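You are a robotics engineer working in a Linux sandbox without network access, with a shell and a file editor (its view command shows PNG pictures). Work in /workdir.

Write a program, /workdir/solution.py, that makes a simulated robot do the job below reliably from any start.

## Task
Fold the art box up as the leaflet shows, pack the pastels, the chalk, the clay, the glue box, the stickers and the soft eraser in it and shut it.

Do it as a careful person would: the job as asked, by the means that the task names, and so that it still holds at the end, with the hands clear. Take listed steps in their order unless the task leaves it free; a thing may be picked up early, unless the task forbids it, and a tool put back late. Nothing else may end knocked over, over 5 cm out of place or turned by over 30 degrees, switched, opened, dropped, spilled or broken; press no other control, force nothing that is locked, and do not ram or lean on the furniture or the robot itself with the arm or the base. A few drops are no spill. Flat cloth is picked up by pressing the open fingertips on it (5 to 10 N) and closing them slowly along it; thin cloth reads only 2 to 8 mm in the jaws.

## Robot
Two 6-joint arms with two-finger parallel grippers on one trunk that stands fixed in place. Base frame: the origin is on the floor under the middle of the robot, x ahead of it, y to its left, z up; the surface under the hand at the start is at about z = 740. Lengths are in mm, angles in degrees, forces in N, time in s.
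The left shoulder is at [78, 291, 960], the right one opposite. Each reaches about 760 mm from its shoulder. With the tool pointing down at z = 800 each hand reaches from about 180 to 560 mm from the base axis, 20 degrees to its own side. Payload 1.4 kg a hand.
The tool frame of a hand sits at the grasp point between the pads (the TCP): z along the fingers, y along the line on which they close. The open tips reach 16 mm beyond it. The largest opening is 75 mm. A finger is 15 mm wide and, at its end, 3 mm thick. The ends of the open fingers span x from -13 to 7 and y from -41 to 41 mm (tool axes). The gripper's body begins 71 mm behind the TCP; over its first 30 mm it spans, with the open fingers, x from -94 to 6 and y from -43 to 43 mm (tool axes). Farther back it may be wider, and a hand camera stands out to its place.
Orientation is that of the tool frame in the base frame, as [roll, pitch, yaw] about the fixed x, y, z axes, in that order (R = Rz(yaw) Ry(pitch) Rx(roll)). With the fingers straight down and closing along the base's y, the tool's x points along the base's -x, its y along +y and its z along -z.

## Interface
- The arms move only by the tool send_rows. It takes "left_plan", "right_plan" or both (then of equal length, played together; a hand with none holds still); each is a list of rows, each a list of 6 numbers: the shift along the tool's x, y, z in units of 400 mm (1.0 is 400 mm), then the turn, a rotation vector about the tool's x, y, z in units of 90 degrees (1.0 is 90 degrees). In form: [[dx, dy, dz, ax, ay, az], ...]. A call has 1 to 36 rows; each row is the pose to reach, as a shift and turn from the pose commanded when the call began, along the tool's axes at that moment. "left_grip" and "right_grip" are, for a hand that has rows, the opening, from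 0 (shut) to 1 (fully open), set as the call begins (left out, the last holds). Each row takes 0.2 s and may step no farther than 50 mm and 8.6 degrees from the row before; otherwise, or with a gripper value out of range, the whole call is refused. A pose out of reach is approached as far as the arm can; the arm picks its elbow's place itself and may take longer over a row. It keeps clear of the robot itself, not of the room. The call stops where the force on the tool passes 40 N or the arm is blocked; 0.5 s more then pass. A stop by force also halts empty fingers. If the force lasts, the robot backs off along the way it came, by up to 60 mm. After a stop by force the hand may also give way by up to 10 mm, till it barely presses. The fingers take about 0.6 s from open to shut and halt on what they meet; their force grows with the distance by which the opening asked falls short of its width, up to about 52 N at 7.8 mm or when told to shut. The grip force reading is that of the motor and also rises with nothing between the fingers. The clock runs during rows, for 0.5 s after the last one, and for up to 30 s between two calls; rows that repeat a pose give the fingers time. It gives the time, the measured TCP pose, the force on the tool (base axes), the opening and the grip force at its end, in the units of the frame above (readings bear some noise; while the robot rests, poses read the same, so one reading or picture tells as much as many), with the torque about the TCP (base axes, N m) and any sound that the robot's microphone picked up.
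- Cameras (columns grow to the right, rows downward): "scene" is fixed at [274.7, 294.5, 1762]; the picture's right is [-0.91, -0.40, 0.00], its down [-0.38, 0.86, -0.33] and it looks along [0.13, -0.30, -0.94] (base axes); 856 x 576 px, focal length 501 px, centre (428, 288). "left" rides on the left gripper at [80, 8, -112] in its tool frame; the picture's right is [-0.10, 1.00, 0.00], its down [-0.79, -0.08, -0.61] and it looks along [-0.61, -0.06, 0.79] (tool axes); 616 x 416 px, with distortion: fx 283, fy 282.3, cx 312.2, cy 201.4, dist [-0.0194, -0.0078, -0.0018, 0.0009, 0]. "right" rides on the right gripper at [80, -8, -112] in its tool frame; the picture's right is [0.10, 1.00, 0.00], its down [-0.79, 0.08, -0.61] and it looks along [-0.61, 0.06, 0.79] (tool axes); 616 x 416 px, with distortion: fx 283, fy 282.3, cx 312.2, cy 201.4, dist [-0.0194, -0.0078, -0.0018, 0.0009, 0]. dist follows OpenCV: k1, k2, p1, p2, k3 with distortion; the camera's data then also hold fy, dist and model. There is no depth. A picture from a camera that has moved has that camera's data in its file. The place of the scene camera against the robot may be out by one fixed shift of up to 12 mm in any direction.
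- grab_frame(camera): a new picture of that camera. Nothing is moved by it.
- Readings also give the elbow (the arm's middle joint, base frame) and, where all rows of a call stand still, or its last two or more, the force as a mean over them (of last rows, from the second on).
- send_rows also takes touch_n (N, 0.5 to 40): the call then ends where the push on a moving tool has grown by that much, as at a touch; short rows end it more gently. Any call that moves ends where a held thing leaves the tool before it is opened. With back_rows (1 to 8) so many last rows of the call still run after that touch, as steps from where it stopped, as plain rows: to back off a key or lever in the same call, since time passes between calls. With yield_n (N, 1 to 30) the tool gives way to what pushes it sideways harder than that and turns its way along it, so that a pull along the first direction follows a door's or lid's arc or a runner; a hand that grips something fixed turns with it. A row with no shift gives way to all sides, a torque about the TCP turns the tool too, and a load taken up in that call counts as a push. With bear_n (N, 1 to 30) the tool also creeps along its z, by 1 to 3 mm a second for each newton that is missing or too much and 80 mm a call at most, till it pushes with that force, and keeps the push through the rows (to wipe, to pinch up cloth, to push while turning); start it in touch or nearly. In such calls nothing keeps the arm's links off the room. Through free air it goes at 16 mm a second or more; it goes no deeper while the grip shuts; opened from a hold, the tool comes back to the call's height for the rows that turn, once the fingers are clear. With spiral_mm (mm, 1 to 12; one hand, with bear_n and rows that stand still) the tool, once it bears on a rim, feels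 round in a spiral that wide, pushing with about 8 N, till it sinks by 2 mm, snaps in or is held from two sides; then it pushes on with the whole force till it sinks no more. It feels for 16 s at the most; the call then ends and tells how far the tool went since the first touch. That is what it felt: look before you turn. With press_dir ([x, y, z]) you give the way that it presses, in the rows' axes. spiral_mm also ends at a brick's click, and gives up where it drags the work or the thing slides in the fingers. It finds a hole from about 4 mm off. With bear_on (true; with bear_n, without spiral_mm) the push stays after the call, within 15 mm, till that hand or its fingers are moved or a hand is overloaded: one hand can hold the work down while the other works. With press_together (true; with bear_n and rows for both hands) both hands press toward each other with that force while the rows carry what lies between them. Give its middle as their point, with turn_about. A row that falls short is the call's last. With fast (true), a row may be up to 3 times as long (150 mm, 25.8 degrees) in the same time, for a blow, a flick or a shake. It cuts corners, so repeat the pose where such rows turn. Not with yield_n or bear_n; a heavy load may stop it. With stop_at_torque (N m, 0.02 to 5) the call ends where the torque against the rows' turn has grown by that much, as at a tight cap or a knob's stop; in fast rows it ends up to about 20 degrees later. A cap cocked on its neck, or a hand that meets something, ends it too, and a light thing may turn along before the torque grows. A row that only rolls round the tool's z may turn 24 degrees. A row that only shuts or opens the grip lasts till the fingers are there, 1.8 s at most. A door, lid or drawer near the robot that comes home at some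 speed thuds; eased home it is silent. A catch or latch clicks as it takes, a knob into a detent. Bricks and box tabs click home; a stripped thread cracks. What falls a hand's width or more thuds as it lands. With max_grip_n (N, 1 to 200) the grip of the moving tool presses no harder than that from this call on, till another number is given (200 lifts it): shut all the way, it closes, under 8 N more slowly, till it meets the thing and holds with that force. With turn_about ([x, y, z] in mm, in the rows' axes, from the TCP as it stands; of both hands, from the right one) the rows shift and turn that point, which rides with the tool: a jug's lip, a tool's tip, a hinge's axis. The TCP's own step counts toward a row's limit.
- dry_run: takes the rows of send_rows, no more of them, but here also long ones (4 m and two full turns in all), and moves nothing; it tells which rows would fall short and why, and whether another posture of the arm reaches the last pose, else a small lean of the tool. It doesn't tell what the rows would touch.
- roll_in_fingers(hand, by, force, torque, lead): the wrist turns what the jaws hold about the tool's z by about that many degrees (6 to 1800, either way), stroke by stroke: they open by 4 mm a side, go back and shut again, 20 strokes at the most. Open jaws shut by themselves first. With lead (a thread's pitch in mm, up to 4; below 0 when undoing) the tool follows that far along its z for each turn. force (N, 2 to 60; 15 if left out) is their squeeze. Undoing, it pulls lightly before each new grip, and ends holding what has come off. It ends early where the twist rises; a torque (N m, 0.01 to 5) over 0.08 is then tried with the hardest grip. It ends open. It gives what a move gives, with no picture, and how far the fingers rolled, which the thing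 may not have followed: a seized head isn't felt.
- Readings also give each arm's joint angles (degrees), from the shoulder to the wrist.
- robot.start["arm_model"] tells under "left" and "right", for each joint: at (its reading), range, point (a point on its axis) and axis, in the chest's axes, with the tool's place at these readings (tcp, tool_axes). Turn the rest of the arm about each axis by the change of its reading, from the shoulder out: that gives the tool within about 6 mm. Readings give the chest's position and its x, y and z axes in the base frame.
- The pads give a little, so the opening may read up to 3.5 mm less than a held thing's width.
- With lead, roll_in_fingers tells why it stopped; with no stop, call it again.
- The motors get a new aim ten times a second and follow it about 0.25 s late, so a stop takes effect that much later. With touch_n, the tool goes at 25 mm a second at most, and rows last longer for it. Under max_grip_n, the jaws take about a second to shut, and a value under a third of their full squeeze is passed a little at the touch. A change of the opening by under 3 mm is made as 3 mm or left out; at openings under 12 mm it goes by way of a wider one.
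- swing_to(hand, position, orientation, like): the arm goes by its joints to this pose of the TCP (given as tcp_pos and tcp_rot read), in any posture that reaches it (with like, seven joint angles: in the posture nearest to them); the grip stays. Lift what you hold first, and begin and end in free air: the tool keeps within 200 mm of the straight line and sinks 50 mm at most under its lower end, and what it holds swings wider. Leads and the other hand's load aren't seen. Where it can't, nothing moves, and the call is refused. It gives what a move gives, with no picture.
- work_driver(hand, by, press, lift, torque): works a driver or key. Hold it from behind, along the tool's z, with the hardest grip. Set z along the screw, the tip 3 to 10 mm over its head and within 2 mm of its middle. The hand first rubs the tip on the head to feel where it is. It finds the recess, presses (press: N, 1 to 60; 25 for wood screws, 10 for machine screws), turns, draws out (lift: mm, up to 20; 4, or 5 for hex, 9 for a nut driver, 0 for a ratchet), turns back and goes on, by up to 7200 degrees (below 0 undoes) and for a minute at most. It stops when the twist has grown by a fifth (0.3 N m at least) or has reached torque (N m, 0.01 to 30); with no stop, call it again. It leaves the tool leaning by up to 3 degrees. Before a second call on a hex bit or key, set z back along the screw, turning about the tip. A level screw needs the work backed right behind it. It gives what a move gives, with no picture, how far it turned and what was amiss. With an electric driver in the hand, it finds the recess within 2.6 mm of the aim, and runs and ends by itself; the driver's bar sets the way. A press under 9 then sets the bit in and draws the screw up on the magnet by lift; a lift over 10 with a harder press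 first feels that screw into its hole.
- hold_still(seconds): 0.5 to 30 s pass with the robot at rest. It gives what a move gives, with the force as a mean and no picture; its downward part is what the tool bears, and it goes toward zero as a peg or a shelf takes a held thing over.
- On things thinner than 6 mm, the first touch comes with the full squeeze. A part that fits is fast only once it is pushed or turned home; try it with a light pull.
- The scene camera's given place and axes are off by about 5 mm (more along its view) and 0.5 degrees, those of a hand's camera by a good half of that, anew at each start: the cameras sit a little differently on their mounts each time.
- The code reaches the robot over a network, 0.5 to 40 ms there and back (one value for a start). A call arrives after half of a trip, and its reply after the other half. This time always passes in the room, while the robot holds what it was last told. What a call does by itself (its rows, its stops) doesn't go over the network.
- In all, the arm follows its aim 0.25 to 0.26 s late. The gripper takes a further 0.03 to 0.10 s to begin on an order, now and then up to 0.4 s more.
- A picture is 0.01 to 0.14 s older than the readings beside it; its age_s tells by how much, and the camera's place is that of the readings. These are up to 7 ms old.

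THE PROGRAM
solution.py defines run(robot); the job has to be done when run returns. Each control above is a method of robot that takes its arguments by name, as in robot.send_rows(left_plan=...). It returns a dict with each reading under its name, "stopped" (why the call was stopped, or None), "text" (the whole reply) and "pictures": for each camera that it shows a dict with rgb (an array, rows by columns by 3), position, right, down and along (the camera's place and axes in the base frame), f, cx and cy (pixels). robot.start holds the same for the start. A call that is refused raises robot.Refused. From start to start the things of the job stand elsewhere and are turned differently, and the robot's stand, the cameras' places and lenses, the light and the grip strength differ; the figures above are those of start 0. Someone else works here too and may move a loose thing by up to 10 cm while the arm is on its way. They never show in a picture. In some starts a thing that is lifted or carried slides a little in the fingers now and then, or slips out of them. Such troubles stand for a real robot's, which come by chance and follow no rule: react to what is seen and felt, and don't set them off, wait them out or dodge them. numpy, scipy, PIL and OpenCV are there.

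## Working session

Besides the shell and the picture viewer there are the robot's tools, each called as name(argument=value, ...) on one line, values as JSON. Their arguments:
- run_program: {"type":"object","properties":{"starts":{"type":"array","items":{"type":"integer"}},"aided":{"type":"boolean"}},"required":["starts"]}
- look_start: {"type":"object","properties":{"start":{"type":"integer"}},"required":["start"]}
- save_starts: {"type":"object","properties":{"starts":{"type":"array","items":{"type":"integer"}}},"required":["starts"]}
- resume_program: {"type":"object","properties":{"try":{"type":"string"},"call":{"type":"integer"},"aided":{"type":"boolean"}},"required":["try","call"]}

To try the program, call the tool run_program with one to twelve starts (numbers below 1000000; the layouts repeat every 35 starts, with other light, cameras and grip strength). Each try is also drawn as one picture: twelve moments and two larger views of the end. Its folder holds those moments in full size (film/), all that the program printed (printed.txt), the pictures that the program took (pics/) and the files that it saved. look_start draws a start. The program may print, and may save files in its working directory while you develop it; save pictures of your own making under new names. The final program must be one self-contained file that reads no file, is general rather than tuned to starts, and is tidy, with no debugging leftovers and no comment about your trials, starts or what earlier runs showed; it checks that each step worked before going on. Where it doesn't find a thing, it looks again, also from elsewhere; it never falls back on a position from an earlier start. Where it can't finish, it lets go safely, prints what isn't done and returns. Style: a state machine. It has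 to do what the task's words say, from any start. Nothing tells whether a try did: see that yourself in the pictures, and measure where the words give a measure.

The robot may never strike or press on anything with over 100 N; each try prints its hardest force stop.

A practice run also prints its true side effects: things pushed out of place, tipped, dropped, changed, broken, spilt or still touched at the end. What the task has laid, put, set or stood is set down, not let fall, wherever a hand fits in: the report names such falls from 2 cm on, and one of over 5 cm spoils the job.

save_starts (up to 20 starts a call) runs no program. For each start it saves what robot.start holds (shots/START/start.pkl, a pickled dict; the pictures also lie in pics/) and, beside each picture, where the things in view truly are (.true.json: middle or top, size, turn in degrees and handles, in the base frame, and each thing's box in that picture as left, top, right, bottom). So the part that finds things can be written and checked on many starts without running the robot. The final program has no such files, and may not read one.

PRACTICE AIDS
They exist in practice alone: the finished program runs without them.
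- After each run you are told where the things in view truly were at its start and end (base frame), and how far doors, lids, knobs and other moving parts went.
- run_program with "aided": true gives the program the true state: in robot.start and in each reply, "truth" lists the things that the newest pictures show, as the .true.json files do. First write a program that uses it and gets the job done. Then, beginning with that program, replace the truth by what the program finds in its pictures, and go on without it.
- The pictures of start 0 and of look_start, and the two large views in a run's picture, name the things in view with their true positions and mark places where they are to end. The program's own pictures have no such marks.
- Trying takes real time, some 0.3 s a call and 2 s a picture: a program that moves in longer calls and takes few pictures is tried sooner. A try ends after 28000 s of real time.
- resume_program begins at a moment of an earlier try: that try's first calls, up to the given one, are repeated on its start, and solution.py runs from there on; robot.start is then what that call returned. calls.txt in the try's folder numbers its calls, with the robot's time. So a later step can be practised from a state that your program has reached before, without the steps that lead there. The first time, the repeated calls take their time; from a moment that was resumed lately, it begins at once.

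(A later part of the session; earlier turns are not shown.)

```bash
cd /workdir; cat src/d_view.py src/e_track.py
```

```text
# ---------------------------------------------------------------- pictures

# A hue is (log red / green, log blue / green). All but the wood's own are taken relative to the table's wood.
WOOD_HUE, CARD_HUE = np.array([0.21, -0.34]), np.array([-0.2, 0.29])


def twist(v):
    """The motion of a small shift and a turn in degrees."""
    return pose(v[:3], rotv(np.radians(v[3:])))


def untwist(T):
    return np.r_[T[:3, 3], np.degrees(logr(T[:3, :3]))]


def sample(image, pixels):
    """An image's values at a grid of places between its pixels."""
    return cv2.remap(image, pixels.astype(np.float32), None, cv2.INTER_LINEAR, borderMode=cv2.BORDER_CONSTANT)


def reflected(picture):
    """A picture and its camera's data as they would be in the mirrored room."""
    flip, rgb = np.array([1, -1, 1]), picture['rgb'][:, ::-1]
    return {**picture, 'rgb': rgb, 'cx': rgb.shape[1] - 1 - picture['cx'], 'position': picture['position'] * flip,
            'along': picture['along'] * flip, 'right': -picture['right'] * flip,
            'dist': picture.get('dist', np.zeros(5)) * [1, 1, 1, -1, 1]}


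class Camera:
    """A camera, what its given place is off by, and the hue that wood has in its pictures."""

    def __init__(self, name, arm=None):
        self.name, self.arm, self.mount, self.wood = name, arm, np.zeros(6), None
        self.seat = self.latest = None  # its pose in the tool frame, and its latest view
        self.wobble = np.repeat([1.5, 0.35] if arm else [0.7, 0.05], 3)  # how far off a single picture may be


class View:
    """A picture, the pose that it was taken from, and which of its pixels are not hidden by the robot."""

    def __init__(self, camera, picture, balls):
        self.camera, self.q = camera, camera.arm and camera.arm.q
        self.given = pose(picture['position'], aim(picture['along'], picture['right']))
        self.focal = np.array([picture['f'], picture.get('fy', picture['f'])])
        self.centre, self.distortion = np.array([picture['cx'], picture['cy']]), picture.get('dist', np.zeros(5))
        self.pose = self.expected()
        if camera.arm:
            camera.seat = inv(camera.arm.kin.forward(self.q)) @ self.pose
        camera.latest = self
        rgb = np.ascontiguousarray(picture['rgb'], np.float32)
        self.blue = cv2.GaussianBlur(rgb[..., 2], (0, 0), 0.7)
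        red, light, blue = cv2.split(np.log(cv2.GaussianBlur(rgb, (0, 0), 1) + 4))
        hue = cv2.merge([red - light, blue - light])
        self.free = self.clear_of(*balls, light)
        if camera.wood is None:
            camera.wood, hues = WOOD_HUE, hue[::3, ::3][self.free[::3, ::3] > 0]
            for radius in (0.15, 0.12, 0.1, 0.08, 0.06):
                near = hues[np.linalg.norm(hues - camera.wood, axis=1) < radius]
                camera.wood = np.median(near, 0) if len(near) else camera.wood
        self.hue = (hue - camera.wood).astype(np.float16)
        self.card, wood = self.like(CARD_HUE, 0.3), self.like((0, 0), 0.15)
        light -= np.median(np.r_[light[::4, ::4][wood[::4, ::4] > 0.9], 4.8])
        self.blank = (self.card * np.clip(light / 0.15 + 1, 0, 1) - wood).astype(np.float16)  # 1 on lit card, -1 on wood

    def expected(self, mount=None, kin=None):
        """The camera's pose by the calibration."""
        arm, T = self.camera.arm, self.given @ twist(self.camera.mount if mount is None else mount)
        return T if arm is None else (kin or arm.kin).forward(self.q) @ inv(arm.plain.forward(self.q)) @ T

    def like(self, hue, reach):
        """For each pixel 1 if it has this hue, falling to 0 at reach from it."""
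        return np.clip(1.5 - 1.5 * cv2.magnitude(*cv2.split(self.hue - np.float32(hue))) / reach, 0, 1)

    def project(self, points):
        """The pixels of points; far outside the picture for what is behind the camera."""
        x, y, z = np.moveaxis(app(inv(self.pose), points), -1, 0)
        x, y = np.where(z > 20, x / np.maximum(z, 20), 9), y / np.maximum(z, 20)
        k1, k2, p1, p2, k3 = self.distortion
        r = np.minimum(x * x + y * y, 3)
        gain = 1 + r * (k1 + r * (k2 + r * k3))
        bent = x * gain + 2 * p1 * x * y + p2 * (r + 2 * x * x), y * gain + p1 * (r + 2 * y * y) + 2 * p2 * x * y
        return np.stack(bent, -1) * self.focal + self.centre

    def clear_of(self, centres, radii, light):
        """1 for the pixels that show neither these balls, nor the dark parts next to them, nor the trunk."""
        hidden = np.zeros(self.blue.shape, np.uint8)
        hulls = self.project(centres[:, None] + np.where(radii > 30, 1.3 * radii, radii)[:, None, None] * SPHERE)
        for hull in hulls[app(inv(self.pose), centres)[:, 2] - radii > 20]:
            cv2.fillConvexPoly(hidden, cv2.convexHull(hull.astype(np.int32)), 1)
        if self.camera.arm:
            dark = light < np.median(light[hidden > 0]) + 0.45
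            hidden |= cv2.morphologyEx(cv2.dilate(hidden, np.ones((61, 61))) & dark, cv2.MORPH_OPEN, np.ones((5, 5)))
        slab = self.project(np.array(list(itertools.product(*TRUNK.T))))
        if np.abs(slab).max() < 2000:
            cv2.fillConvexPoly(hidden, cv2.convexHull(slab.astype(np.int32)), 1)
        hidden = cv2.morphologyEx(hidden, cv2.MORPH_CLOSE, np.ones((13, 13)))
        return cv2.erode(1 - hidden, np.ones((7, 7)), borderValue=0).astype(np.float32)

    def steps_across(self, pixels, normals, radius, outline=False):
        """How strong an edge of card there is at each whole pixel within radius along each normal.

        With outline, only edges count that have something else than card beyond them.
        """
        line = pixels[:, None] + np.arange(-radius - 4, radius + 5)[:, None] * normals[:, None]
        along = normals[:, None, ::-1] * [1.5, -1.5]
        blue = (sample(self.blue, line - along) + sample(self.blue, line) + sample(self.blue, line + along)) / 3
        card, free = sample(self.card, line), sample(self.free, line)
        drop = (blue[:, 2:-4] - blue[:, 4:-2]) / (np.maximum(blue[:, :-6], blue[:, 6:]) + 10)
        if outline:
            drop = np.maximum(drop, 0) * np.clip(1.3 - card[:, 6:], 0, 1)
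        return np.maximum(drop, -0.7 * drop) * card[:, :-6] * free[:, :-6] * free[:, 6:]


SPHERE = unit([p for p in itertools.product((-1, 0, 1), repeat=3) if any(p)])


# ---------------------------------------------------------------- fitting the box to pictures

NAMES = list(PANELS)


def lineage(name):
    """A panel and those that it hangs on."""
    return [name] + (lineage(PANELS[name].parent) if PANELS[name].parent else [])


def rim_points():
    """Points round each panel: its number, their place and outward way, and the panel whose crease they lie on."""
    flat, rows = Box(np.eye(4)), []
    for number, (name, panel) in enumerate(PANELS.items()):
        for a, b in zip(panel.outline, np.roll(panel.outline, -1, 0)):
            length = np.linalg.norm(b - a)
            count, outward = int(length / 5.5), unit(b - a)[::-1] * [1, -1]
            for part in (np.arange(count) + 0.5) / max(count, 1):
                place = a + (b - a) * (2 + part * (length - 4)) / length
                beyond, crease = app(flat[name], [*place + 0.5 * outward, 0]), 0
                for other, neighbour in PANELS.items():
                    joined = neighbour.parent == name or panel.parent == other
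                    if joined and outside(neighbour.outline, app(inv(flat[other]), beyond)) < 0:
                        crease = max(number, NAMES.index(other))
                if name != 'inner' or outward[0] < 0.9 or not 36 < abs(place[1]) < 78:  # the tabs are left out
                    rows.append((number, *place, 0, *outward, 0, crease))
    rows = np.array(rows)
    return rows[:, 0].astype(int), rows[:, 1:4], rows[:, 4:7], rows[:, 7].astype(int)


def half_planes(outline):
    outward = unit(np.roll(outline, -1, 0) - outline)[:, ::-1] * [1, -1]
    return np.resize(np.c_[outward, (outward * outline).sum(1)], (6, 3))


RIM_PANEL, RIM_PLACE, RIM_OUTWARD, RIM_CREASE = rim_points()
HALF_PLANES = np.array([half_planes(panel.outline) for panel in PANELS.values()])
CARRIES = {name: np.array([name in lineage(other) for other in NAMES]) for name in NAMES}
Edges = namedtuple('Edges', 'panel points pixels normals')


def rim_of(box, beyond=0):
    """The rim points of all panels, moved outward by beyond."""
    frames = np.array([box[name] for name in NAMES])[RIM_PANEL]
    return np.einsum('nij,nj->ni', frames[:, :3, :3], RIM_PLACE + beyond * RIM_OUTWARD) + frames[:, :3, 3]


def visible_edges(box, view, panels=CARRIES['floor']):
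    """The points on the rims of these panels that the picture should show as edges."""
    frames, eye = np.array([box[name] for name in NAMES]), view.pose[:3, 3]
    folded = np.array([True] + [abs(box.angles[name]) > 25 for name in NAMES[1:]])
    eyes = np.einsum('kij,ki->kj', frames[:, :3, :3], eye - frames[:, :3, 3])
    chosen = folded[RIM_CREASE] & panels[RIM_PANEL]
    panel = RIM_PANEL[chosen]
    R, face = frames[panel, :3, :3], np.sign(eyes[panel, 2:]) * [0, 0, CARD / 2]
    points = np.einsum('nij,nj->ni', R, RIM_PLACE[chosen] + face) + frames[panel, :3, 3]
    outward = np.einsum('nij,nj->ni', R, RIM_OUTWARD[chosen])
    pixels = view.project(points)
    along = view.project(points + np.cross(outward, R[:, :, 2])) - pixels
    normals = unit(along[:, ::-1] * [1, -1] + 1e-9)
    normals *= np.sign((normals * (view.project(points + outward) - pixels)).sum(1, keepdims=True))
    seen = sample(view.free, np.r_[pixels, [[-9, -9]]][None])[0, :-1] > 0.5
    seen &= np.abs(eyes[panel, 2]) > 0.08 * np.linalg.norm(points - eye, axis=1)
    panel, points, pixels, normals = panel[seen], points[seen], pixels[seen], normals[seen]
    local = (points - frames[:, None, :3, 3]) @ frames[:, :3, :3]
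    behind = local[..., 2] * np.sign(eyes[:, 2:]) < -0.5
    part = np.where(behind, local[..., 2], 0) / np.where(behind, local[..., 2] - eyes[:, 2:], 1)
    crossing = local[..., :2] + part[..., None] * (eyes[:, None, :2] - local[..., :2])
    covered = (crossing @ np.swapaxes(HALF_PLANES[..., :2], 1, 2) - HALF_PLANES[:, None, :, 2]).max(-1) < 1.5
    seen = ~(behind & covered).any(0)
    return Edges(panel[seen], points[seen], pixels[seen], normals[seen])


def support(box, views, panels=CARRIES['floor'], radius=2):
    """How many points of these panels' rims lie on edges in the pictures, and how many should."""
    found = count = 0
    for view in views:
        edges = visible_edges(box, view, panels)
        if len(edges.panel):
            strength = view.steps_across(edges.pixels, edges.normals, radius).max(1)
            found, count = found + (strength ** 2 / (strength ** 2 + 0.06 ** 2)).sum(), count + len(strength)
    return found, count


def borne_out(box, views):
    """The share of the box's edges that the pictures show."""
    found, count = support(box, views)
    return found / max(count, 1)


def match(view, edges, radius, outline=False):
    """How far along its normal each point is from the likeliest edge, and how sure that edge is."""
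    strength = view.steps_across(edges.pixels, edges.normals, radius, outline)
    before, here, after = strength[:, :-2], strength[:, 1:-1], strength[:, 2:]
    sure = here ** 2 / (here ** 2 + 0.08 ** 2) * (here >= before) * (here > after)
    best = np.argmax(sure * np.exp(-0.7 * (np.arange(-radius, radius + 1) / radius) ** 2), 1)
    before, here, after, sure = (a[np.arange(len(best)), best] for a in (before, here, after, sure))
    return best - radius + 0.5 * (before - after) / np.minimum(before - 2 * here + after, -1e-6) * (sure > 0), sure


def rates(view, edges, T):
    """How fast each point moves along its normal as it is shifted along and turned about the axes of T."""
    shifts = np.stack([((view.project(edges.points + 0.1 * axis) - edges.pixels) * edges.normals).sum(1) / 0.1
                       for axis in T[:3, :3].T], 1)
    return np.c_[shifts, np.radians(np.cross(app(inv(T), edges.points), shifts))]


Fit = namedtuple('Fit', 'box spread information')


def refine(box, views, spread, radii, wobble=None, panels=CARRIES['floor'], outline=False):
    """Moves the box, its creases and the views till the edges agree.

    spread gives how far off the floor (six values) and each crease may be, and the fit tells what is left of that.
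    """
    creases = [name for name in spread if name != 'floor']
    first = 6 + len(creases)
    sigmas = np.r_[spread.get('floor', np.full(6, 1e-3)), [spread[name] for name in creases],
                   np.ravel([view.camera.wobble if wobble is None else wobble for view in views])]
    prior, moved, information = np.diag(1 / sigmas ** 2), np.zeros(len(sigmas)), 0
    for radius in radii:
        slopes, errors, weights = [np.zeros((0, len(sigmas)))], [[]], [[]]
        for k, view in enumerate(views):
            edges = visible_edges(box, view, panels)
            if len(edges.panel):
                slope = np.zeros((len(edges.panel), len(sigmas)))
                slope[:, :6] = rates(view, edges, box.floor)
                for j, name in enumerate(creases):
                    slope[:, 6 + j] = -rates(view, edges, box[name])[:, 4] * CARRIES[name][edges.panel]
                slope[:, first + 6 * k:first + 6 * k + 6] = -rates(view, edges, view.pose)
                error, sure = match(view, edges, radius, outline)
                slopes, errors, weights = slopes + [slope], errors + [error], weights + [sure]
        slope, error, weight = np.vstack(slopes), np.concatenate(errors), np.concatenate(weights)
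        step = np.zeros(len(sigmas))
        for scale in np.geomspace(radius, max(radius / 5, 0.7), 6):
            trust = weight / (1 + ((error - slope @ step) / scale) ** 2) ** 1.5 / (2 + scale ** 2)
            information = slope.T @ (slope * trust[:, None])
            step = np.linalg.solve(information + prior, slope.T @ (trust * error) - prior @ moved)
        moved += step
        box = box.but(box.floor @ twist(step[:6]), **{name: box.angles[name] + step[6 + j] for j, name in enumerate(creases)})
        for view, shift in zip(views, step[first:].reshape(-1, 6)):
            view.pose = view.pose @ twist(shift)
    left = np.sqrt(np.diag(np.linalg.inv(information + prior)))
    return Fit(box, {'floor': left[:6], **dict(zip(creases, left[6:]))}, information)


def seek(box, views, crease, low, high):
    """The box with a crease at the angle between low and high that the pictures bear out best."""
    def score(angle):
        found, count = support(box.but(**{crease: angle}), views, CARRIES[crease], radius=4)
        return found - 0.55 * count - 0.1 * abs(angle - box.angles[crease])

    return box.but(**{crease: max(np.arange(low, high + 1, 2 if crease in ('back', 'lid') else 4.0), key=score)})


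ON_TABLE, IN_HAND = np.array([5, 5, 0.3, 0.2, 0.2, 2]), np.array([4, 4, 3, 3, 1.5, 2])


def track(box, views, ranges, doubt):
    """Fits the box to new pictures. The creases in ranges may be anywhere in them, and the floor is off by doubt."""
    known = ~np.any([CARRIES[name] for name in ranges] + [np.zeros(len(NAMES), bool)], 0)
    box = refine(box, views, {'floor': doubt}, (14, 10, 7, 5, 3), panels=known).box
    for name in ranges:
        box = seek(box, views, name, *ranges[name])
    spread = {name: 6 if name in ranges else 1.5 for name in NAMES[1:] if name in ranges or box.angles[name]}
    return refine(box, views, {'floor': doubt / 2, **spread}, (6, 4, 3, 2))


def locate(box, views):
    """The box, moved on the table to where its panels best cover what looks like card."""
    points = app(inv(box.floor), rim_of(box, -8))[::6]
    floors = np.array([box.floor @ pose([x, y, 0], R) for R in map(Rz, range(-42, 43, 6))
                       for x, y in itertools.product(range(-132, 133, 12), repeat=2)])
    points = points @ np.swapaxes(floors[:, :3, :3], 1, 2) + floors[:, None, :3, 3]
    scores = sum(sample((view.card - 2 * view.like((0, 0), 0.15) - 0.5) * view.free, view.project(points)).sum(1) for view in views)
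    return box.but(floors[scores.argmax()])


def swivel(box, view, most):
    """The turn of a view's camera that best puts card within the flat blank's outline and wood beyond it, and its score."""
    inner, outer = rim_of(box, -10), rim_of(box, 10)
    rim = np.flatnonzero(box.room(outer, 0) > 4)[::2]
    angles = np.array(list(itertools.product(np.linspace(-most, most, 13), repeat=3)))
    turns = Rotation.from_rotvec(angles, degrees=True).as_matrix()
    evidence = cv2.GaussianBlur(view.blank * view.free, (0, 0), 2)
    inner, outer = (sample(evidence, view.project(app(view.pose, app(inv(view.pose), points[rim]) @ turns)))
                    for points in (inner, outer))
    scores = (np.minimum(inner, -outer) + np.minimum(inner, 0)).sum(1) - 3 * ((angles / most) ** 2).sum(1)
    return pose(R=turns[scores.argmax()]), scores.max()


HAND_MOUNT_DOUBT, SCENE_MOUNT_DOUBT = np.repeat([2, 0.3], 3), np.repeat([8, 0.5], 3)
ARM_DOUBT = np.array([0.7, 0.6, 0.6, 3.5, 2.5, 3, 2, 3.5, 2, 0.3, 0.4])


def calibrate(box, views, doubt):
    """Fits the arms' errors, the cameras' mounts and the flat blank's place to pictures of the blank.

    doubt is how many degrees off the views may be.
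    """
    sightings = []
    for view in views:
        view.pose = view.expected()
        view.pose = view.pose @ swivel(box, view, doubt)[0]
        fit = refine(box, [view], {}, (20, 14, 9, 6, 4, 2, 2), np.repeat([20, 3], 3), outline=True)
        found, count = support(box, [view], radius=1)
        if found > max(25, 0.65 * count):
            spread = np.linalg.inv(fit.information[6:, 6:] + 1e-4 * np.eye(6)) + np.diag(view.camera.wobble ** 2) / 2
            sightings.append((view, inv(box.floor) @ view.pose, np.linalg.cholesky(np.linalg.inv(spread)).T))
    cameras = list(dict.fromkeys(view.camera for view in views))
    sigmas = np.ravel([np.r_[HAND_MOUNT_DOUBT if camera.arm else SCENE_MOUNT_DOUBT, ARM_DOUBT] for camera in cameras])

    def unpack(x):
        return {camera: (row[:6], camera.arm and Kinematics(camera.arm.side, row[6:]))
                for camera, row in zip(cameras, x[3:].reshape(len(cameras), -1))}

    def misses(x):
        floor, values = on_table(*x[:3]), unpack(x)
        rows = [root @ untwist(inv(floor @ seen) @ view.expected(*values[view.camera])) for view, seen, root in sightings]
        return np.concatenate([row / (1 + row @ row / 30) ** 0.35 for row in rows] + [x[3:] / sigmas, (x[:3] - start[:3]) / 50])

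    start = np.r_[box.floor[:2, 3], yaw_of(box.floor),
                  np.ravel([np.r_[camera.mount, camera.arm.kin.errors if camera.arm else 0 * ARM_DOUBT] for camera in cameras])]
    x = optimize.least_squares(misses, start, max_nfev=12).x
    for camera, (camera.mount, kin) in unpack(x).items():
        if camera.arm:
            camera.arm.kin = kin
    for view in views:
        view.pose = view.expected()
    return box.but(on_table(*x[:3])), [view for view, _, _ in sightings]
```

```bash
cd /workdir; cat src/e_where.py src/f_body.py
```

```text
# ---------------------------------------------------------------- finding things on the table

CELL = 4
GRID = np.stack(np.meshgrid(np.arange(40, 900, CELL), np.arange(-820, 820, CELL), indexing='ij'), -1).astype(float)
Thing = namedtuple('Thing', 'size hue')
THINGS = {
    'pastels': Thing((92, 54, 17), (0.08, 0.8)),
    'glue box': Thing((72, 40, 20), (-0.85, 0.29)),
    'stickers': Thing((50, 50, 20), (-0.03, -0.74)),
    'chalk': Thing((85, 36, 21), (-0.62, 0.7)),
    'clay': Thing((75, 30, 18), (0.36, -0.36)),
    'soft eraser': Thing((60, 26, 16), (0.3, 0.45)),
}


class Block(namedtuple('Block', 'pose size')):
    """A solid with square corners."""

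    def room(self, centres, radii):
        beyond = np.abs(app(inv(self.pose), centres)) - np.asarray(self.size) / 2
        return np.linalg.norm(np.maximum(beyond, 0), axis=-1) + np.minimum(beyond.max(-1), 0) - radii

    def aligned(self, other):
        """The same solid, with its frame turned to lie as nearly as it can like that of another."""
        turn = yaw_of(other.pose) - yaw_of(self.pose)
        return Block(self.pose @ pose(R=Rz(turn - wrap(turn, 90 if self.size[0] == self.size[1] else 180))), self.size)

    def outline(self):
        """Points all over its middle plane."""
        return app(self.pose, np.array(list(itertools.product(np.linspace(-0.5, 0.5, 7), np.linspace(-0.5, 0.5, 4), [0]))) * self.size)

    def corners(self):
        return app(self.pose, np.array(list(itertools.product((-0.5, 0.5), repeat=3))) * self.size)


def from_above(views, images, height=0):
    """For each cell of the table: the images' mean value there, and how many of the views see it."""
    total = seen = 0
    for view, image in zip(views, images):
        points = np.dstack([GRID, np.full(GRID.shape[:2], TABLE + height)])
        pixels, steep = view.project(points), np.clip(-4 * unit(points - view.pose[:3, 3])[..., 2] - 0.6, 0, 1)
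        total, seen = total + steep * sample(image * view.free, pixels), seen + steep * sample(view.free, pixels)
    return (total / (seen + 0.3)).astype(np.float32), seen


def footprint(box, margin=0):
    """The cells that lie under the box or within margin of it."""
    cells = np.zeros(GRID.shape[:2], np.uint8)
    for name in NAMES:
        corners = (box.corners(name)[:, :2] - GRID[0, 0]) / CELL
        cv2.fillConvexPoly(cells, np.round(corners[:, ::-1]).astype(np.int32), 1)
    return ndimage.distance_transform_edt(1 - cells) * CELL <= margin


def blank_guesses(views):
    """The places that look like card of the flat blank's shape amid wood, the likeliest first."""
    middle, half, boxes = np.array(GRID.shape[:2]) // 2, 100, []
    shape = Box(on_table(*GRID[tuple(middle)], 0))
    inner, outer = (footprint(shape, margin)[tuple(slice(k - half, k + half + 1) for k in middle)] for margin in (0, 30))
    kernel = (inner / inner.sum() - (outer ^ inner) / (outer ^ inner).sum()).astype(np.float32)
    for names in (['scene'], ['left'], ['right'], ['scene', 'left', 'right']):
        some = [view for view in views if view.camera.name in names]
        evidence, guesses = from_above(some, [view.blank for view in some])[0], []
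        for yaw in range(-180, 180, 4):
            turned = cv2.warpAffine(kernel, cv2.getRotationMatrix2D((half, half), yaw, 1), kernel.shape)
            score = cv2.filter2D(evidence, -1, turned, borderType=cv2.BORDER_CONSTANT) * (GRID[..., 0] < 650)
            guesses.append((score.max(), *GRID.reshape(-1, 2)[score.argmax()], yaw))
        best = max(guesses)
        reverse = max(guess for guess in guesses if abs(wrap(guess[3] - best[3])) > 120)
        boxes += [Box(on_table(*guess[1:])) for guess in (best, reverse)]
    return sorted(boxes, key=lambda box: -sum(max(swivel(box, view, 10)[1], 0) for view in views))


def find_blank(views):
    """The flat blank, with the cameras calibrated on it; None if the pictures do not bear out any guess."""
    for box in blank_guesses(views)[:4]:
        for view in views:
            view.camera.mount = np.zeros(6)
            if view.camera.arm:
                view.camera.arm.kin = Kinematics(view.camera.arm.side, 0 * ARM_DOUBT)
        for doubt in (10, 6, 3):
            box, sighted = calibrate(box, views, doubt)
        if len(sighted) > 0.6 * len(views):
            return box
    return None


class Table:
    """The table's front edge, the walls round the table and what stands on it."""
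    LEAN = 0.3  # how far the leaflet leans back for each mm of its height

    def __init__(self, views, blank, things):
        wood, seen = from_above(views, (view.like((0, 0), 0.15) for view in views))
        known = footprint(blank, 12)
        for block in things:
            known |= block.room(np.dstack([GRID, np.full(known.shape, block.pose[2, 3])]), 0) < 25
        votes = np.where(known, 0, (wood - 0.55) * np.minimum(seen, 2))
        self.pose = self.front_edge(votes, blank)
        x, y = np.moveaxis(app(inv(self.pose), np.dstack([GRID, 0 * seen]))[..., :2], -1, 0)
        bare = ndimage.binary_opening((wood * seen > 0.6) | (wood > 0.5) | known, np.ones((3, 3))) & (x > 0)
        parts = ndimage.label(bare)[0]
        bare = parts == np.bincount(parts[parts > 0]).argmax()
        self.walls = []
        for across, normal in ((x, (1, 0, 0)), (y, (0, 1, 0)), (-y, (0, -1, 0))):
            end = np.percentile(across[bare], 99.9)
            beyond = (across > end + 10) & (across < end + 40) & (x > 0) & (seen > 0.5)
            if beyond.sum() > 100:
                self.walls.append((self.pose[:3, :3] @ normal, end + self.pose[:3, 3] @ self.pose[:3, :3] @ normal))
        clutter = ndimage.binary_opening(~bare & (x > 60) & (seen > 0.5), np.ones((17, 17)))
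        self.clearance = (ndimage.distance_transform_edt(~clutter) * CELL).astype(np.float32)
        self.bare = bare

    @staticmethod
    def front_edge(votes, blank):
        """The frame on the line that best parts wood from what lies before it, with x into the table."""
        near = (np.linalg.norm(GRID - blank.floor[:2, 3], axis=-1) < 520) & (votes != 0)
        best = -np.inf, None
        for yaw in np.arange(-70, 70, 0.5):
            depth = (GRID[near] - blank.floor[:2, 3]) @ [cos(yaw), sin(yaw)]
            sums = np.histogram(depth, np.arange(-400, 1, 2), weights=votes[near])[0]
            score = sums[::-1].cumsum()[::-1] - sums.cumsum()
            if score.max() > best[0]:
                best = score.max(), pose([*blank.floor[:2, 3], TABLE], Rz(yaw)) @ pose([2 * score.argmax() - 399, 0, 0])
        return best[1]

    def depth(self, points):
        """How far behind the front edge each point lies."""
        return (points[..., :2] - self.pose[:2, 3]) @ self.pose[:2, 0]

    def room(self, centres, radii):
        cells = np.clip(np.round((centres[..., :2] - GRID[0, 0]) / CELL).astype(int), 0, np.array(GRID.shape[:2]) - 1)
        room = self.clearance[cells[..., 0], cells[..., 1]] + self.LEAN * np.clip(centres[..., 2] - radii - TABLE, 0, 100)
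        for normal, end in self.walls:
            room = np.minimum(room, end - centres @ normal)
        return room - radii


COMPASS = np.stack([cos(np.arange(0, 360, 15)), sin(np.arange(0, 360, 15))])


def coloured(view, name):
    """1 for the pixels that have a thing's own colour, full or washed out."""
    hue = np.float32(THINGS[name].hue)
    reach = min(0.55 * np.linalg.norm(hue), 0.55 * np.linalg.norm(hue - CARD_HUE) + 0.05, 0.4)
    return ((view.like(hue, reach) + view.like(0.65 * hue, 0.45 * reach)) * view.free > 0).astype(np.uint8)


def silhouette(view, mask, point, length):
    """How far the patches of colour round a point reach in each direction, and where they are not cut off."""
    scale = view.focal[0] / np.linalg.norm(point - view.pose[:3, 3])
    size = int(6 * scale) // 2 * 2 + 3
    patches = cv2.morphologyEx(cv2.morphologyEx(mask, cv2.MORPH_CLOSE, np.ones((size, size))), cv2.MORPH_OPEN, np.ones((3, 3)))
    _, labels, stats, middles = cv2.connectedComponentsWithStats(patches)
    areas = stats[:, 4] / scale ** 2
    near = (np.linalg.norm(middles - view.project(point), axis=1) < (length / 2 + 10) * scale) & (areas > 60) & (areas < 9000)
    if areas[near].sum() < 500:
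        return None
    pixels = np.argwhere(near[labels])[:, ::-1]
    reaches = pixels @ COMPASS
    cut = cv2.erode(view.free, np.ones((7, 7)))[pixels[:, 1], pixels[:, 0]] < 0.5
    whole = reaches[cut].max(0, initial=-np.inf) < reaches.max(0) - 10 * scale
    return view, reaches.max(0), whole, scale


def fit_thing(size, views, masks, point):
    """How badly a thing of this size fits the patches of colour round a point, and the thing as it fits best."""
    shapes = [silhouette(view, mask, point + [0, 0, size[2] / 2], size[0]) for view, mask in zip(views, masks)]
    shapes = [shape for shape in shapes if shape and shape[2].sum() > 6]
    best = np.inf, None
    if max((whole.sum() for _, _, whole, _ in shapes), default=0) < 15:
        return best

    def lying(x, size):
        return Block(pose([*x[:2], point[2] + size[2] / 2], Rz(x[2])), size)

    def misses(x, size):
        corners = lying(x, size).corners()
        gaps = [((view.project(corners) @ COMPASS).max(0) - reach, whole, scale) for view, reach, whole, scale in shapes]
        return np.concatenate([gap[whole] / (0.5 + scale) for gap, whole, scale in gaps])

    middle = optimize.least_squares(lambda x: misses([*x, 0], (size[1],) * 2 + size[2:]), point[:2], loss='soft_l1', max_nfev=8).x
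    for order, doubt in (((0, 1, 2), 1), ((0, 2, 1), 2), ((1, 2, 0), 2)):
        faces = tuple(size[k] for k in order)
        yaw = min(range(0, 180, 15), key=lambda yaw: np.abs(misses([*middle, yaw], faces)).sum())
        fit = optimize.least_squares(misses, [*middle, yaw], loss='cauchy', f_scale=2, args=(faces,), max_nfev=25)
        miss = doubt * np.minimum(np.abs(fit.fun), 6).mean()
        if miss < best[0]:
            best = miss, lying(fit.x, faces)
    return best


def find_thing(name, views, where=True, level=0):
    """A thing that lies at a level over the table, in one of the cells where; None if it is not seen clearly."""
    size, masks = THINGS[name].size, [coloured(view, name) for view in views]
    share = from_above(views, masks, level + size[2] / 2)[0]
    score = (cv2.GaussianBlur(share, (0, 0), 12 / CELL) - cv2.GaussianBlur(share, (0, 0), 45 / CELL)
             - 3 * cv2.dilate(np.maximum(cv2.blur(share, (30, 30)) - 0.45, 0), np.ones((41, 41)))) * where
    peaks = sorted(np.argwhere((score > 0.12) & (score == cv2.dilate(score, np.ones((21, 21))))).tolist(), key=lambda k: -score[tuple(k)])
    fits = [fit_thing(size, views, masks, np.r_[GRID[tuple(k)], TABLE + level]) for k in peaks[:4]]
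    miss, block = min(fits, key=lambda fit: fit[0], default=(np.inf, None))
    return block if miss < 3.2 else None


# ---------------------------------------------------------------- moving the arms

class Trouble(Exception):
    """A step cannot be done as things stand."""


class NoWay(Trouble):
    """An arm cannot get where it should; it has run into nothing."""


class Step(namedtuple('Step', 'pose force point', defaults=((0, 0, 0), TIP))):
    """A pose of the tool, and the force with which a point of the tool is to push there."""

    def moved(self, T):
        return Step(T @ self.pose, T[:3, :3] @ np.asarray(self.force, float), self.point)


def steps(path, T=np.eye(4)):
    """A pose, a step or a list of them as a list of steps, moved by T."""
    path = path if isinstance(path, list) else [path]
    return [(step if isinstance(step, Step) else Step(step)).moved(T) for step in path]


class Arm:
    """An arm's readings, and its kinematics both as read (plain) and as calibrated (kin)."""
    adrift = True  # whether the commanded pose is known only roughly
    holding = False  # whether the jaws are shut on something
    load = None  # the thing that it carries

    def __init__(self, side, mirror=1):
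        self.side, self.mirror = side, mirror
        self.plain, self.kin = Kinematics(side), Kinematics(side, 0 * ARM_DOUBT)
        self.name = side if mirror == 1 else {'left': 'right', 'right': 'left'}[side]
        self.camera = Camera(self.name, self)
        self.command = self.goal = None

    def read(self, reply):
        self.q = np.array(reply[self.name + '_joint angles'], float)[JOINTS]
        turn = Rotation.from_euler('xyz', reply[self.name + '_tcp_rot'], degrees=True).as_matrix()
        self.reported = self.reflect(pose(reply[self.name + '_tcp_pos'], turn))
        self.force = np.multiply(reply[self.name + '_wrist_force'], [1, self.mirror, 1])
        self.opening = reply[self.name + '_grip_width']
        if self.command is None:
            self.command = self.goal = self.reported

    def reflect(self, T):
        """Turns a pose as the robot has it into the one that the program has, or back."""
        return T * np.outer([1, self.mirror, 1, 1], [1, self.mirror, 1, 1])

    @property
    def pose(self):
        """Where the tool really is."""
        return self.kin.forward(self.q) @ inv(self.plain.forward(self.q)) @ self.reported

    def solve(self, poses):
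        return self.kin.inverse(poses)

    def command_for(self, step):
        """The pose to command: beyond the step's by as much as the soft joints give under its force."""
        q, slack = self.solve(step.pose)
        if slack < -2:
            raise NoWay(f'a pose is out of reach of the {self.name} arm')
        T, points, axes = self.kin.chain(q)
        torques = np.cross(axes, (app(T, step.point) - points) / 1000) @ np.asarray(step.force, float)
        return self.plain.forward(q + np.degrees(torques / STIFFNESS) + torques * FLEX)


class Body:
    """Both arms, and what they have to keep clear of.

    With mirror = -1 the program sees the robot and the room with left and right swapped.
    """

    def __init__(self, robot):
        self.robot, self.reply = robot, robot.start
        self.reset(1)

    def reset(self, mirror):
        self.left, self.right, self.scene = Arm('left', mirror), Arm('right', mirror), Camera('scene')
        self.mirror, self.box, self.blocks, self.heard = mirror, None, {}, ''
        self.note(self.reply)

    def note(self, reply):
        self.reply = {name: value for name, value in reply.items() if name != 'pictures'}
        for arm in (self.left, self.right):
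            arm.read(reply)
        self.heard += ' '.join(line for line in reply.get('text', '').split('\n') if line.startswith('heard'))
        return reply

    def other(self, arm):
        return self.right if arm is self.left else self.left

    def see(self, camera):
        balls = [arm.kin.balls(arm.q, arm.opening) for arm in (self.left, self.right)]
        picture = self.robot.grab_frame(camera=camera.name)['pictures'][camera.name]
        return View(camera, picture if self.mirror == 1 else reflected(picture), [np.concatenate(part) for part in zip(*balls)])

    def anchor(self, arm):
        """Commands a pose outright, so that rows count from a known one. The hand must be in free air."""
        T = arm.reflect(arm.command)
        turn = Rotation.from_matrix(T[:3, :3]).as_euler('xyz', degrees=True)
        self.note(self.robot.swing_to(hand=arm.name, position=T[:3, 3].tolist(), orientation=turn.tolist()))
        arm.adrift = False

    def room(self, arm, q, opening, box=None, other=None, touching=(), skip=()):
        """The least room round the arm in each posture.

        The fingers may meet the panels in touching, and with the floor the table; what is in skip does not count at all.
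        """
        centres, radii = arm.kin.balls(q, opening)
        hand = slice(FINGER_BALLS, len(radii) - 12)
        own = np.linalg.norm(centres[..., hand, None, :] - centres[..., None, -3:, :], axis=-1) - radii[hand, None] - radii[-3:] - 5
        centres, radii = centres[..., :-1, :], radii[:-1]
        if arm.load is not None:
            T = arm.kin.forward(q) @ arm.load.pose
            length, width, height = arm.load.size
            spots = np.array([(x * (length - height) / 2, y * (width - height) / 2, 0)
                              for x in (-1, -0.33, 0.33, 1) for y in (-1, 1)])
            held = spots @ np.swapaxes(T[..., :3, :3], -1, -2) + T[..., None, :3, 3]
            centres, radii = np.concatenate([centres, held], -2), np.r_[radii, np.full(len(spots), height * 0.6)]
        room = Block(pose(TRUNK.mean(0)), TRUNK[1] - TRUNK[0]).room(centres, radii + 12)
        if 'partner' not in skip:
            partner = self.other(arm)
            others, other_radii = partner.kin.balls(partner.q if other is None else other, partner.opening)
            squares = (centres ** 2).sum(-1)[..., None] + (others ** 2).sum(-1) - 2 * centres @ others.T
            room = np.minimum(room, (np.sqrt(np.maximum(squares, 0)) - 1.25 * other_radii).min(-1) - 1.25 * radii - 4)
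        for name, block in self.blocks.items():
            if name not in skip:
                room = np.minimum(room, block.room(centres, radii))
        if (box or self.box) is not None:
            room = np.minimum(room, (box or self.box).room(centres, radii, skip, touching))
        height = (centres[..., 2] - radii - TABLE)[..., FINGER_BALLS * ('floor' in touching):]
        return np.min([room.min(-1), height.min(-1), own.min((-1, -2))], 0)

    def margin(self, arm, poses, opening, box=None, other=None, touching=PANELS, skip=()):
        """For each pose the least of the joints' slack and the room round the arm; below 0 it will not do."""
        q, margin = arm.solve(np.asarray(poses))
        reached = margin > 0
        if reached.any():
            room = self.room(arm, q[reached], np.broadcast_to(opening, margin.shape)[reached], box, other, touching, skip)
            margin[reached] = np.minimum(margin[reached], room)
        return margin

    def route(self, arm, goal, opening, skip=0):
        """Postures that lead to the goal through free air, and by how much they keep clear; skip rules out the likeliest."""
        first = arm.plain.inverse(arm.command)[0]
        last, slack = arm.solve(goal)
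        if slack < -2:
            raise NoWay(f'a pose is out of reach of the {arm.name} arm')
        levers = np.array([8, 8, 6, 4, 3.5, 2.5])  # about how many mm the hand moves for a degree of each joint
        ends = self.room(arm, np.array([first, last]), opening)
        random, count = np.random.default_rng(skip), 160
        spread = np.linspace(0.2, 1, count)[:, None]

        def raised(q, level):
            heights, backs = random.uniform(0, [130, 80], (count, 2)).T * spread.T ** 0.5
            heights[:5], backs[:5] = level, 0
            T = arm.kin.forward(q)
            lifted, slack = arm.solve(np.array([up(T @ pose([0, 0, -back]), height) for height, back in zip(heights, backs)]))
            return np.where(slack[:, None] > 0, lifted, q)

        starts, stops = raised(first, np.arange(5) * 40), raised(last, np.arange(5) * 40)
        middles = (starts + stops) / 2
        middles[5:] += (spread * random.normal([-4, -5, 0, 0, 0, 0], [18, 14, 18, 20, 20, 20], (count, 6)))[5:]
        routes = np.stack(np.broadcast_arrays(first, starts, np.clip(middles, *(LIMITS + [3, -3]).T), stops, last), 1)
        costs = np.linalg.norm(np.diff(routes, axis=1) * levers, axis=-1).sum(1)
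        costs += 4 * (arm.load is not None) * arm.kin.forward(routes)[..., 2, 3].max(1)
        best = None
        for stops in routes[np.argsort(costs)[skip:]]:
            way = np.vstack([np.linspace(a, b, int(np.linalg.norm((a - b) * levers) / 25) + 2)[1:]
                             for a, b in zip(stops, stops[1:]) if np.abs(a - b).max() > 0.01] or [last])
            wanted = np.minimum(ends[0] + 0.1 * np.linalg.norm((way - first) * levers, axis=1),
                                ends[1] + 0.1 * np.linalg.norm((way - last) * levers, axis=1))
            spare = (self.room(arm, way, opening) - np.minimum(wanted - 3, 20)).min()
            if best is None or spare > best[1]:
                best = way, spare
            if spare >= 0:
                break
        return best

    def travel(self, arm, goal, opening=None):
        """Goes to a pose through free air."""
        for skip in (0, 10, 30):
            way, spare = self.route(arm, goal, max(arm.opening, opening or 0), skip)
            if spare < -22:
                raise NoWay(f'there is no free way for the {arm.name} arm')
            arm.goal, commands = goal, list(arm.plain.forward(way[(len(way) - 1) % 2::2]))
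            try:
                self.play({arm: commands}, {} if opening is None else {arm: opening}, 49 if arm.load is None else 26, 8.4)
            except NoWay:
                continue
            if arm.adrift or (gap(arm.command, arm.reported) > [20, 8]).any():
                self.anchor(arm)
            return
        raise NoWay(f'the {arm.name} arm does not get where it should')

    def go(self, paths, openings=(), **options):
        """Moves one arm or both along straight lines through their steps."""
        paths = {arm: steps(path) for arm, path in paths.items()}
        commands = {arm: [arm.command_for(step) for step in path] for arm, path in paths.items()}
        for arm, path in paths.items():
            arm.goal = path[-1].pose
        self.play(commands, dict(openings), **options)

    def grip(self, arm, opening, wait=3, **options):
        self.play({arm: [arm.command]}, {arm: opening}, wait=wait, **options)

    def play(self, commands, openings, stride=25, turn=8, wait=0, **options):
        """Sends the commanded poses as rows; wait rows more repeat the last."""
        rows = {arm: [arm.command] for arm in commands}
        for k in range(max(map(len, commands.values()))):
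            legs = {arm: (rows[arm][-1], path[min(k, len(path) - 1)]) for arm, path in commands.items()}
            count = max(1, math.ceil(max((gap(*leg) / [stride, turn]).max() for leg in legs.values())))
            for arm, leg in legs.items():
                rows[arm] += [blend(*leg, (i + 1) / count) for i in range(count)]
        rows = {arm: path[1:] + path[-1:] * wait for arm, path in rows.items()}
        while any(rows.values()):
            call, done = dict(options), 36
            for arm, path in rows.items():
                shifts = [arm.reflect(inv(arm.command) @ row) for row in path[:done]]
                call[arm.name + '_plan'] = [np.r_[T[:3, 3] / 400, logr(T[:3, :3]) / (np.pi / 2)].tolist() for T in shifts]
                if arm in openings:
                    call[arm.name + '_grip'] = float(np.clip(openings[arm] / 75, 0, 1))
                arm.holding = openings.get(arm, 0) == 0 and (arm.holding or openings.get(arm) == 0) and arm.opening > 0.7
            reply = self.note(self.robot.send_rows(**call))
            stop = reply['stopped'] or ''
            failed = stop or 'out of reach' in reply['text']
            for arm, path in rows.items():
                arm.command, arm.adrift = (arm.reported, True) if failed else (path[:done][-1], arm.adrift)
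            if 'left the tool' in stop and not any(arm.holding and arm.name in stop for arm in rows):
                done = int(re.search(r'row (\d+)', stop + ' row 1')[1])  # the fingers only lost touch with something
                return self.play({arm: path[min(done, len(path) - 1):] for arm, path in rows.items()}, openings, stride, turn, **options)
            if failed:
                raise Trouble(f'an arm was {stop}') if stop else NoWay('a move fell short')
            rows = {arm: path[done:] for arm, path in rows.items()}
```

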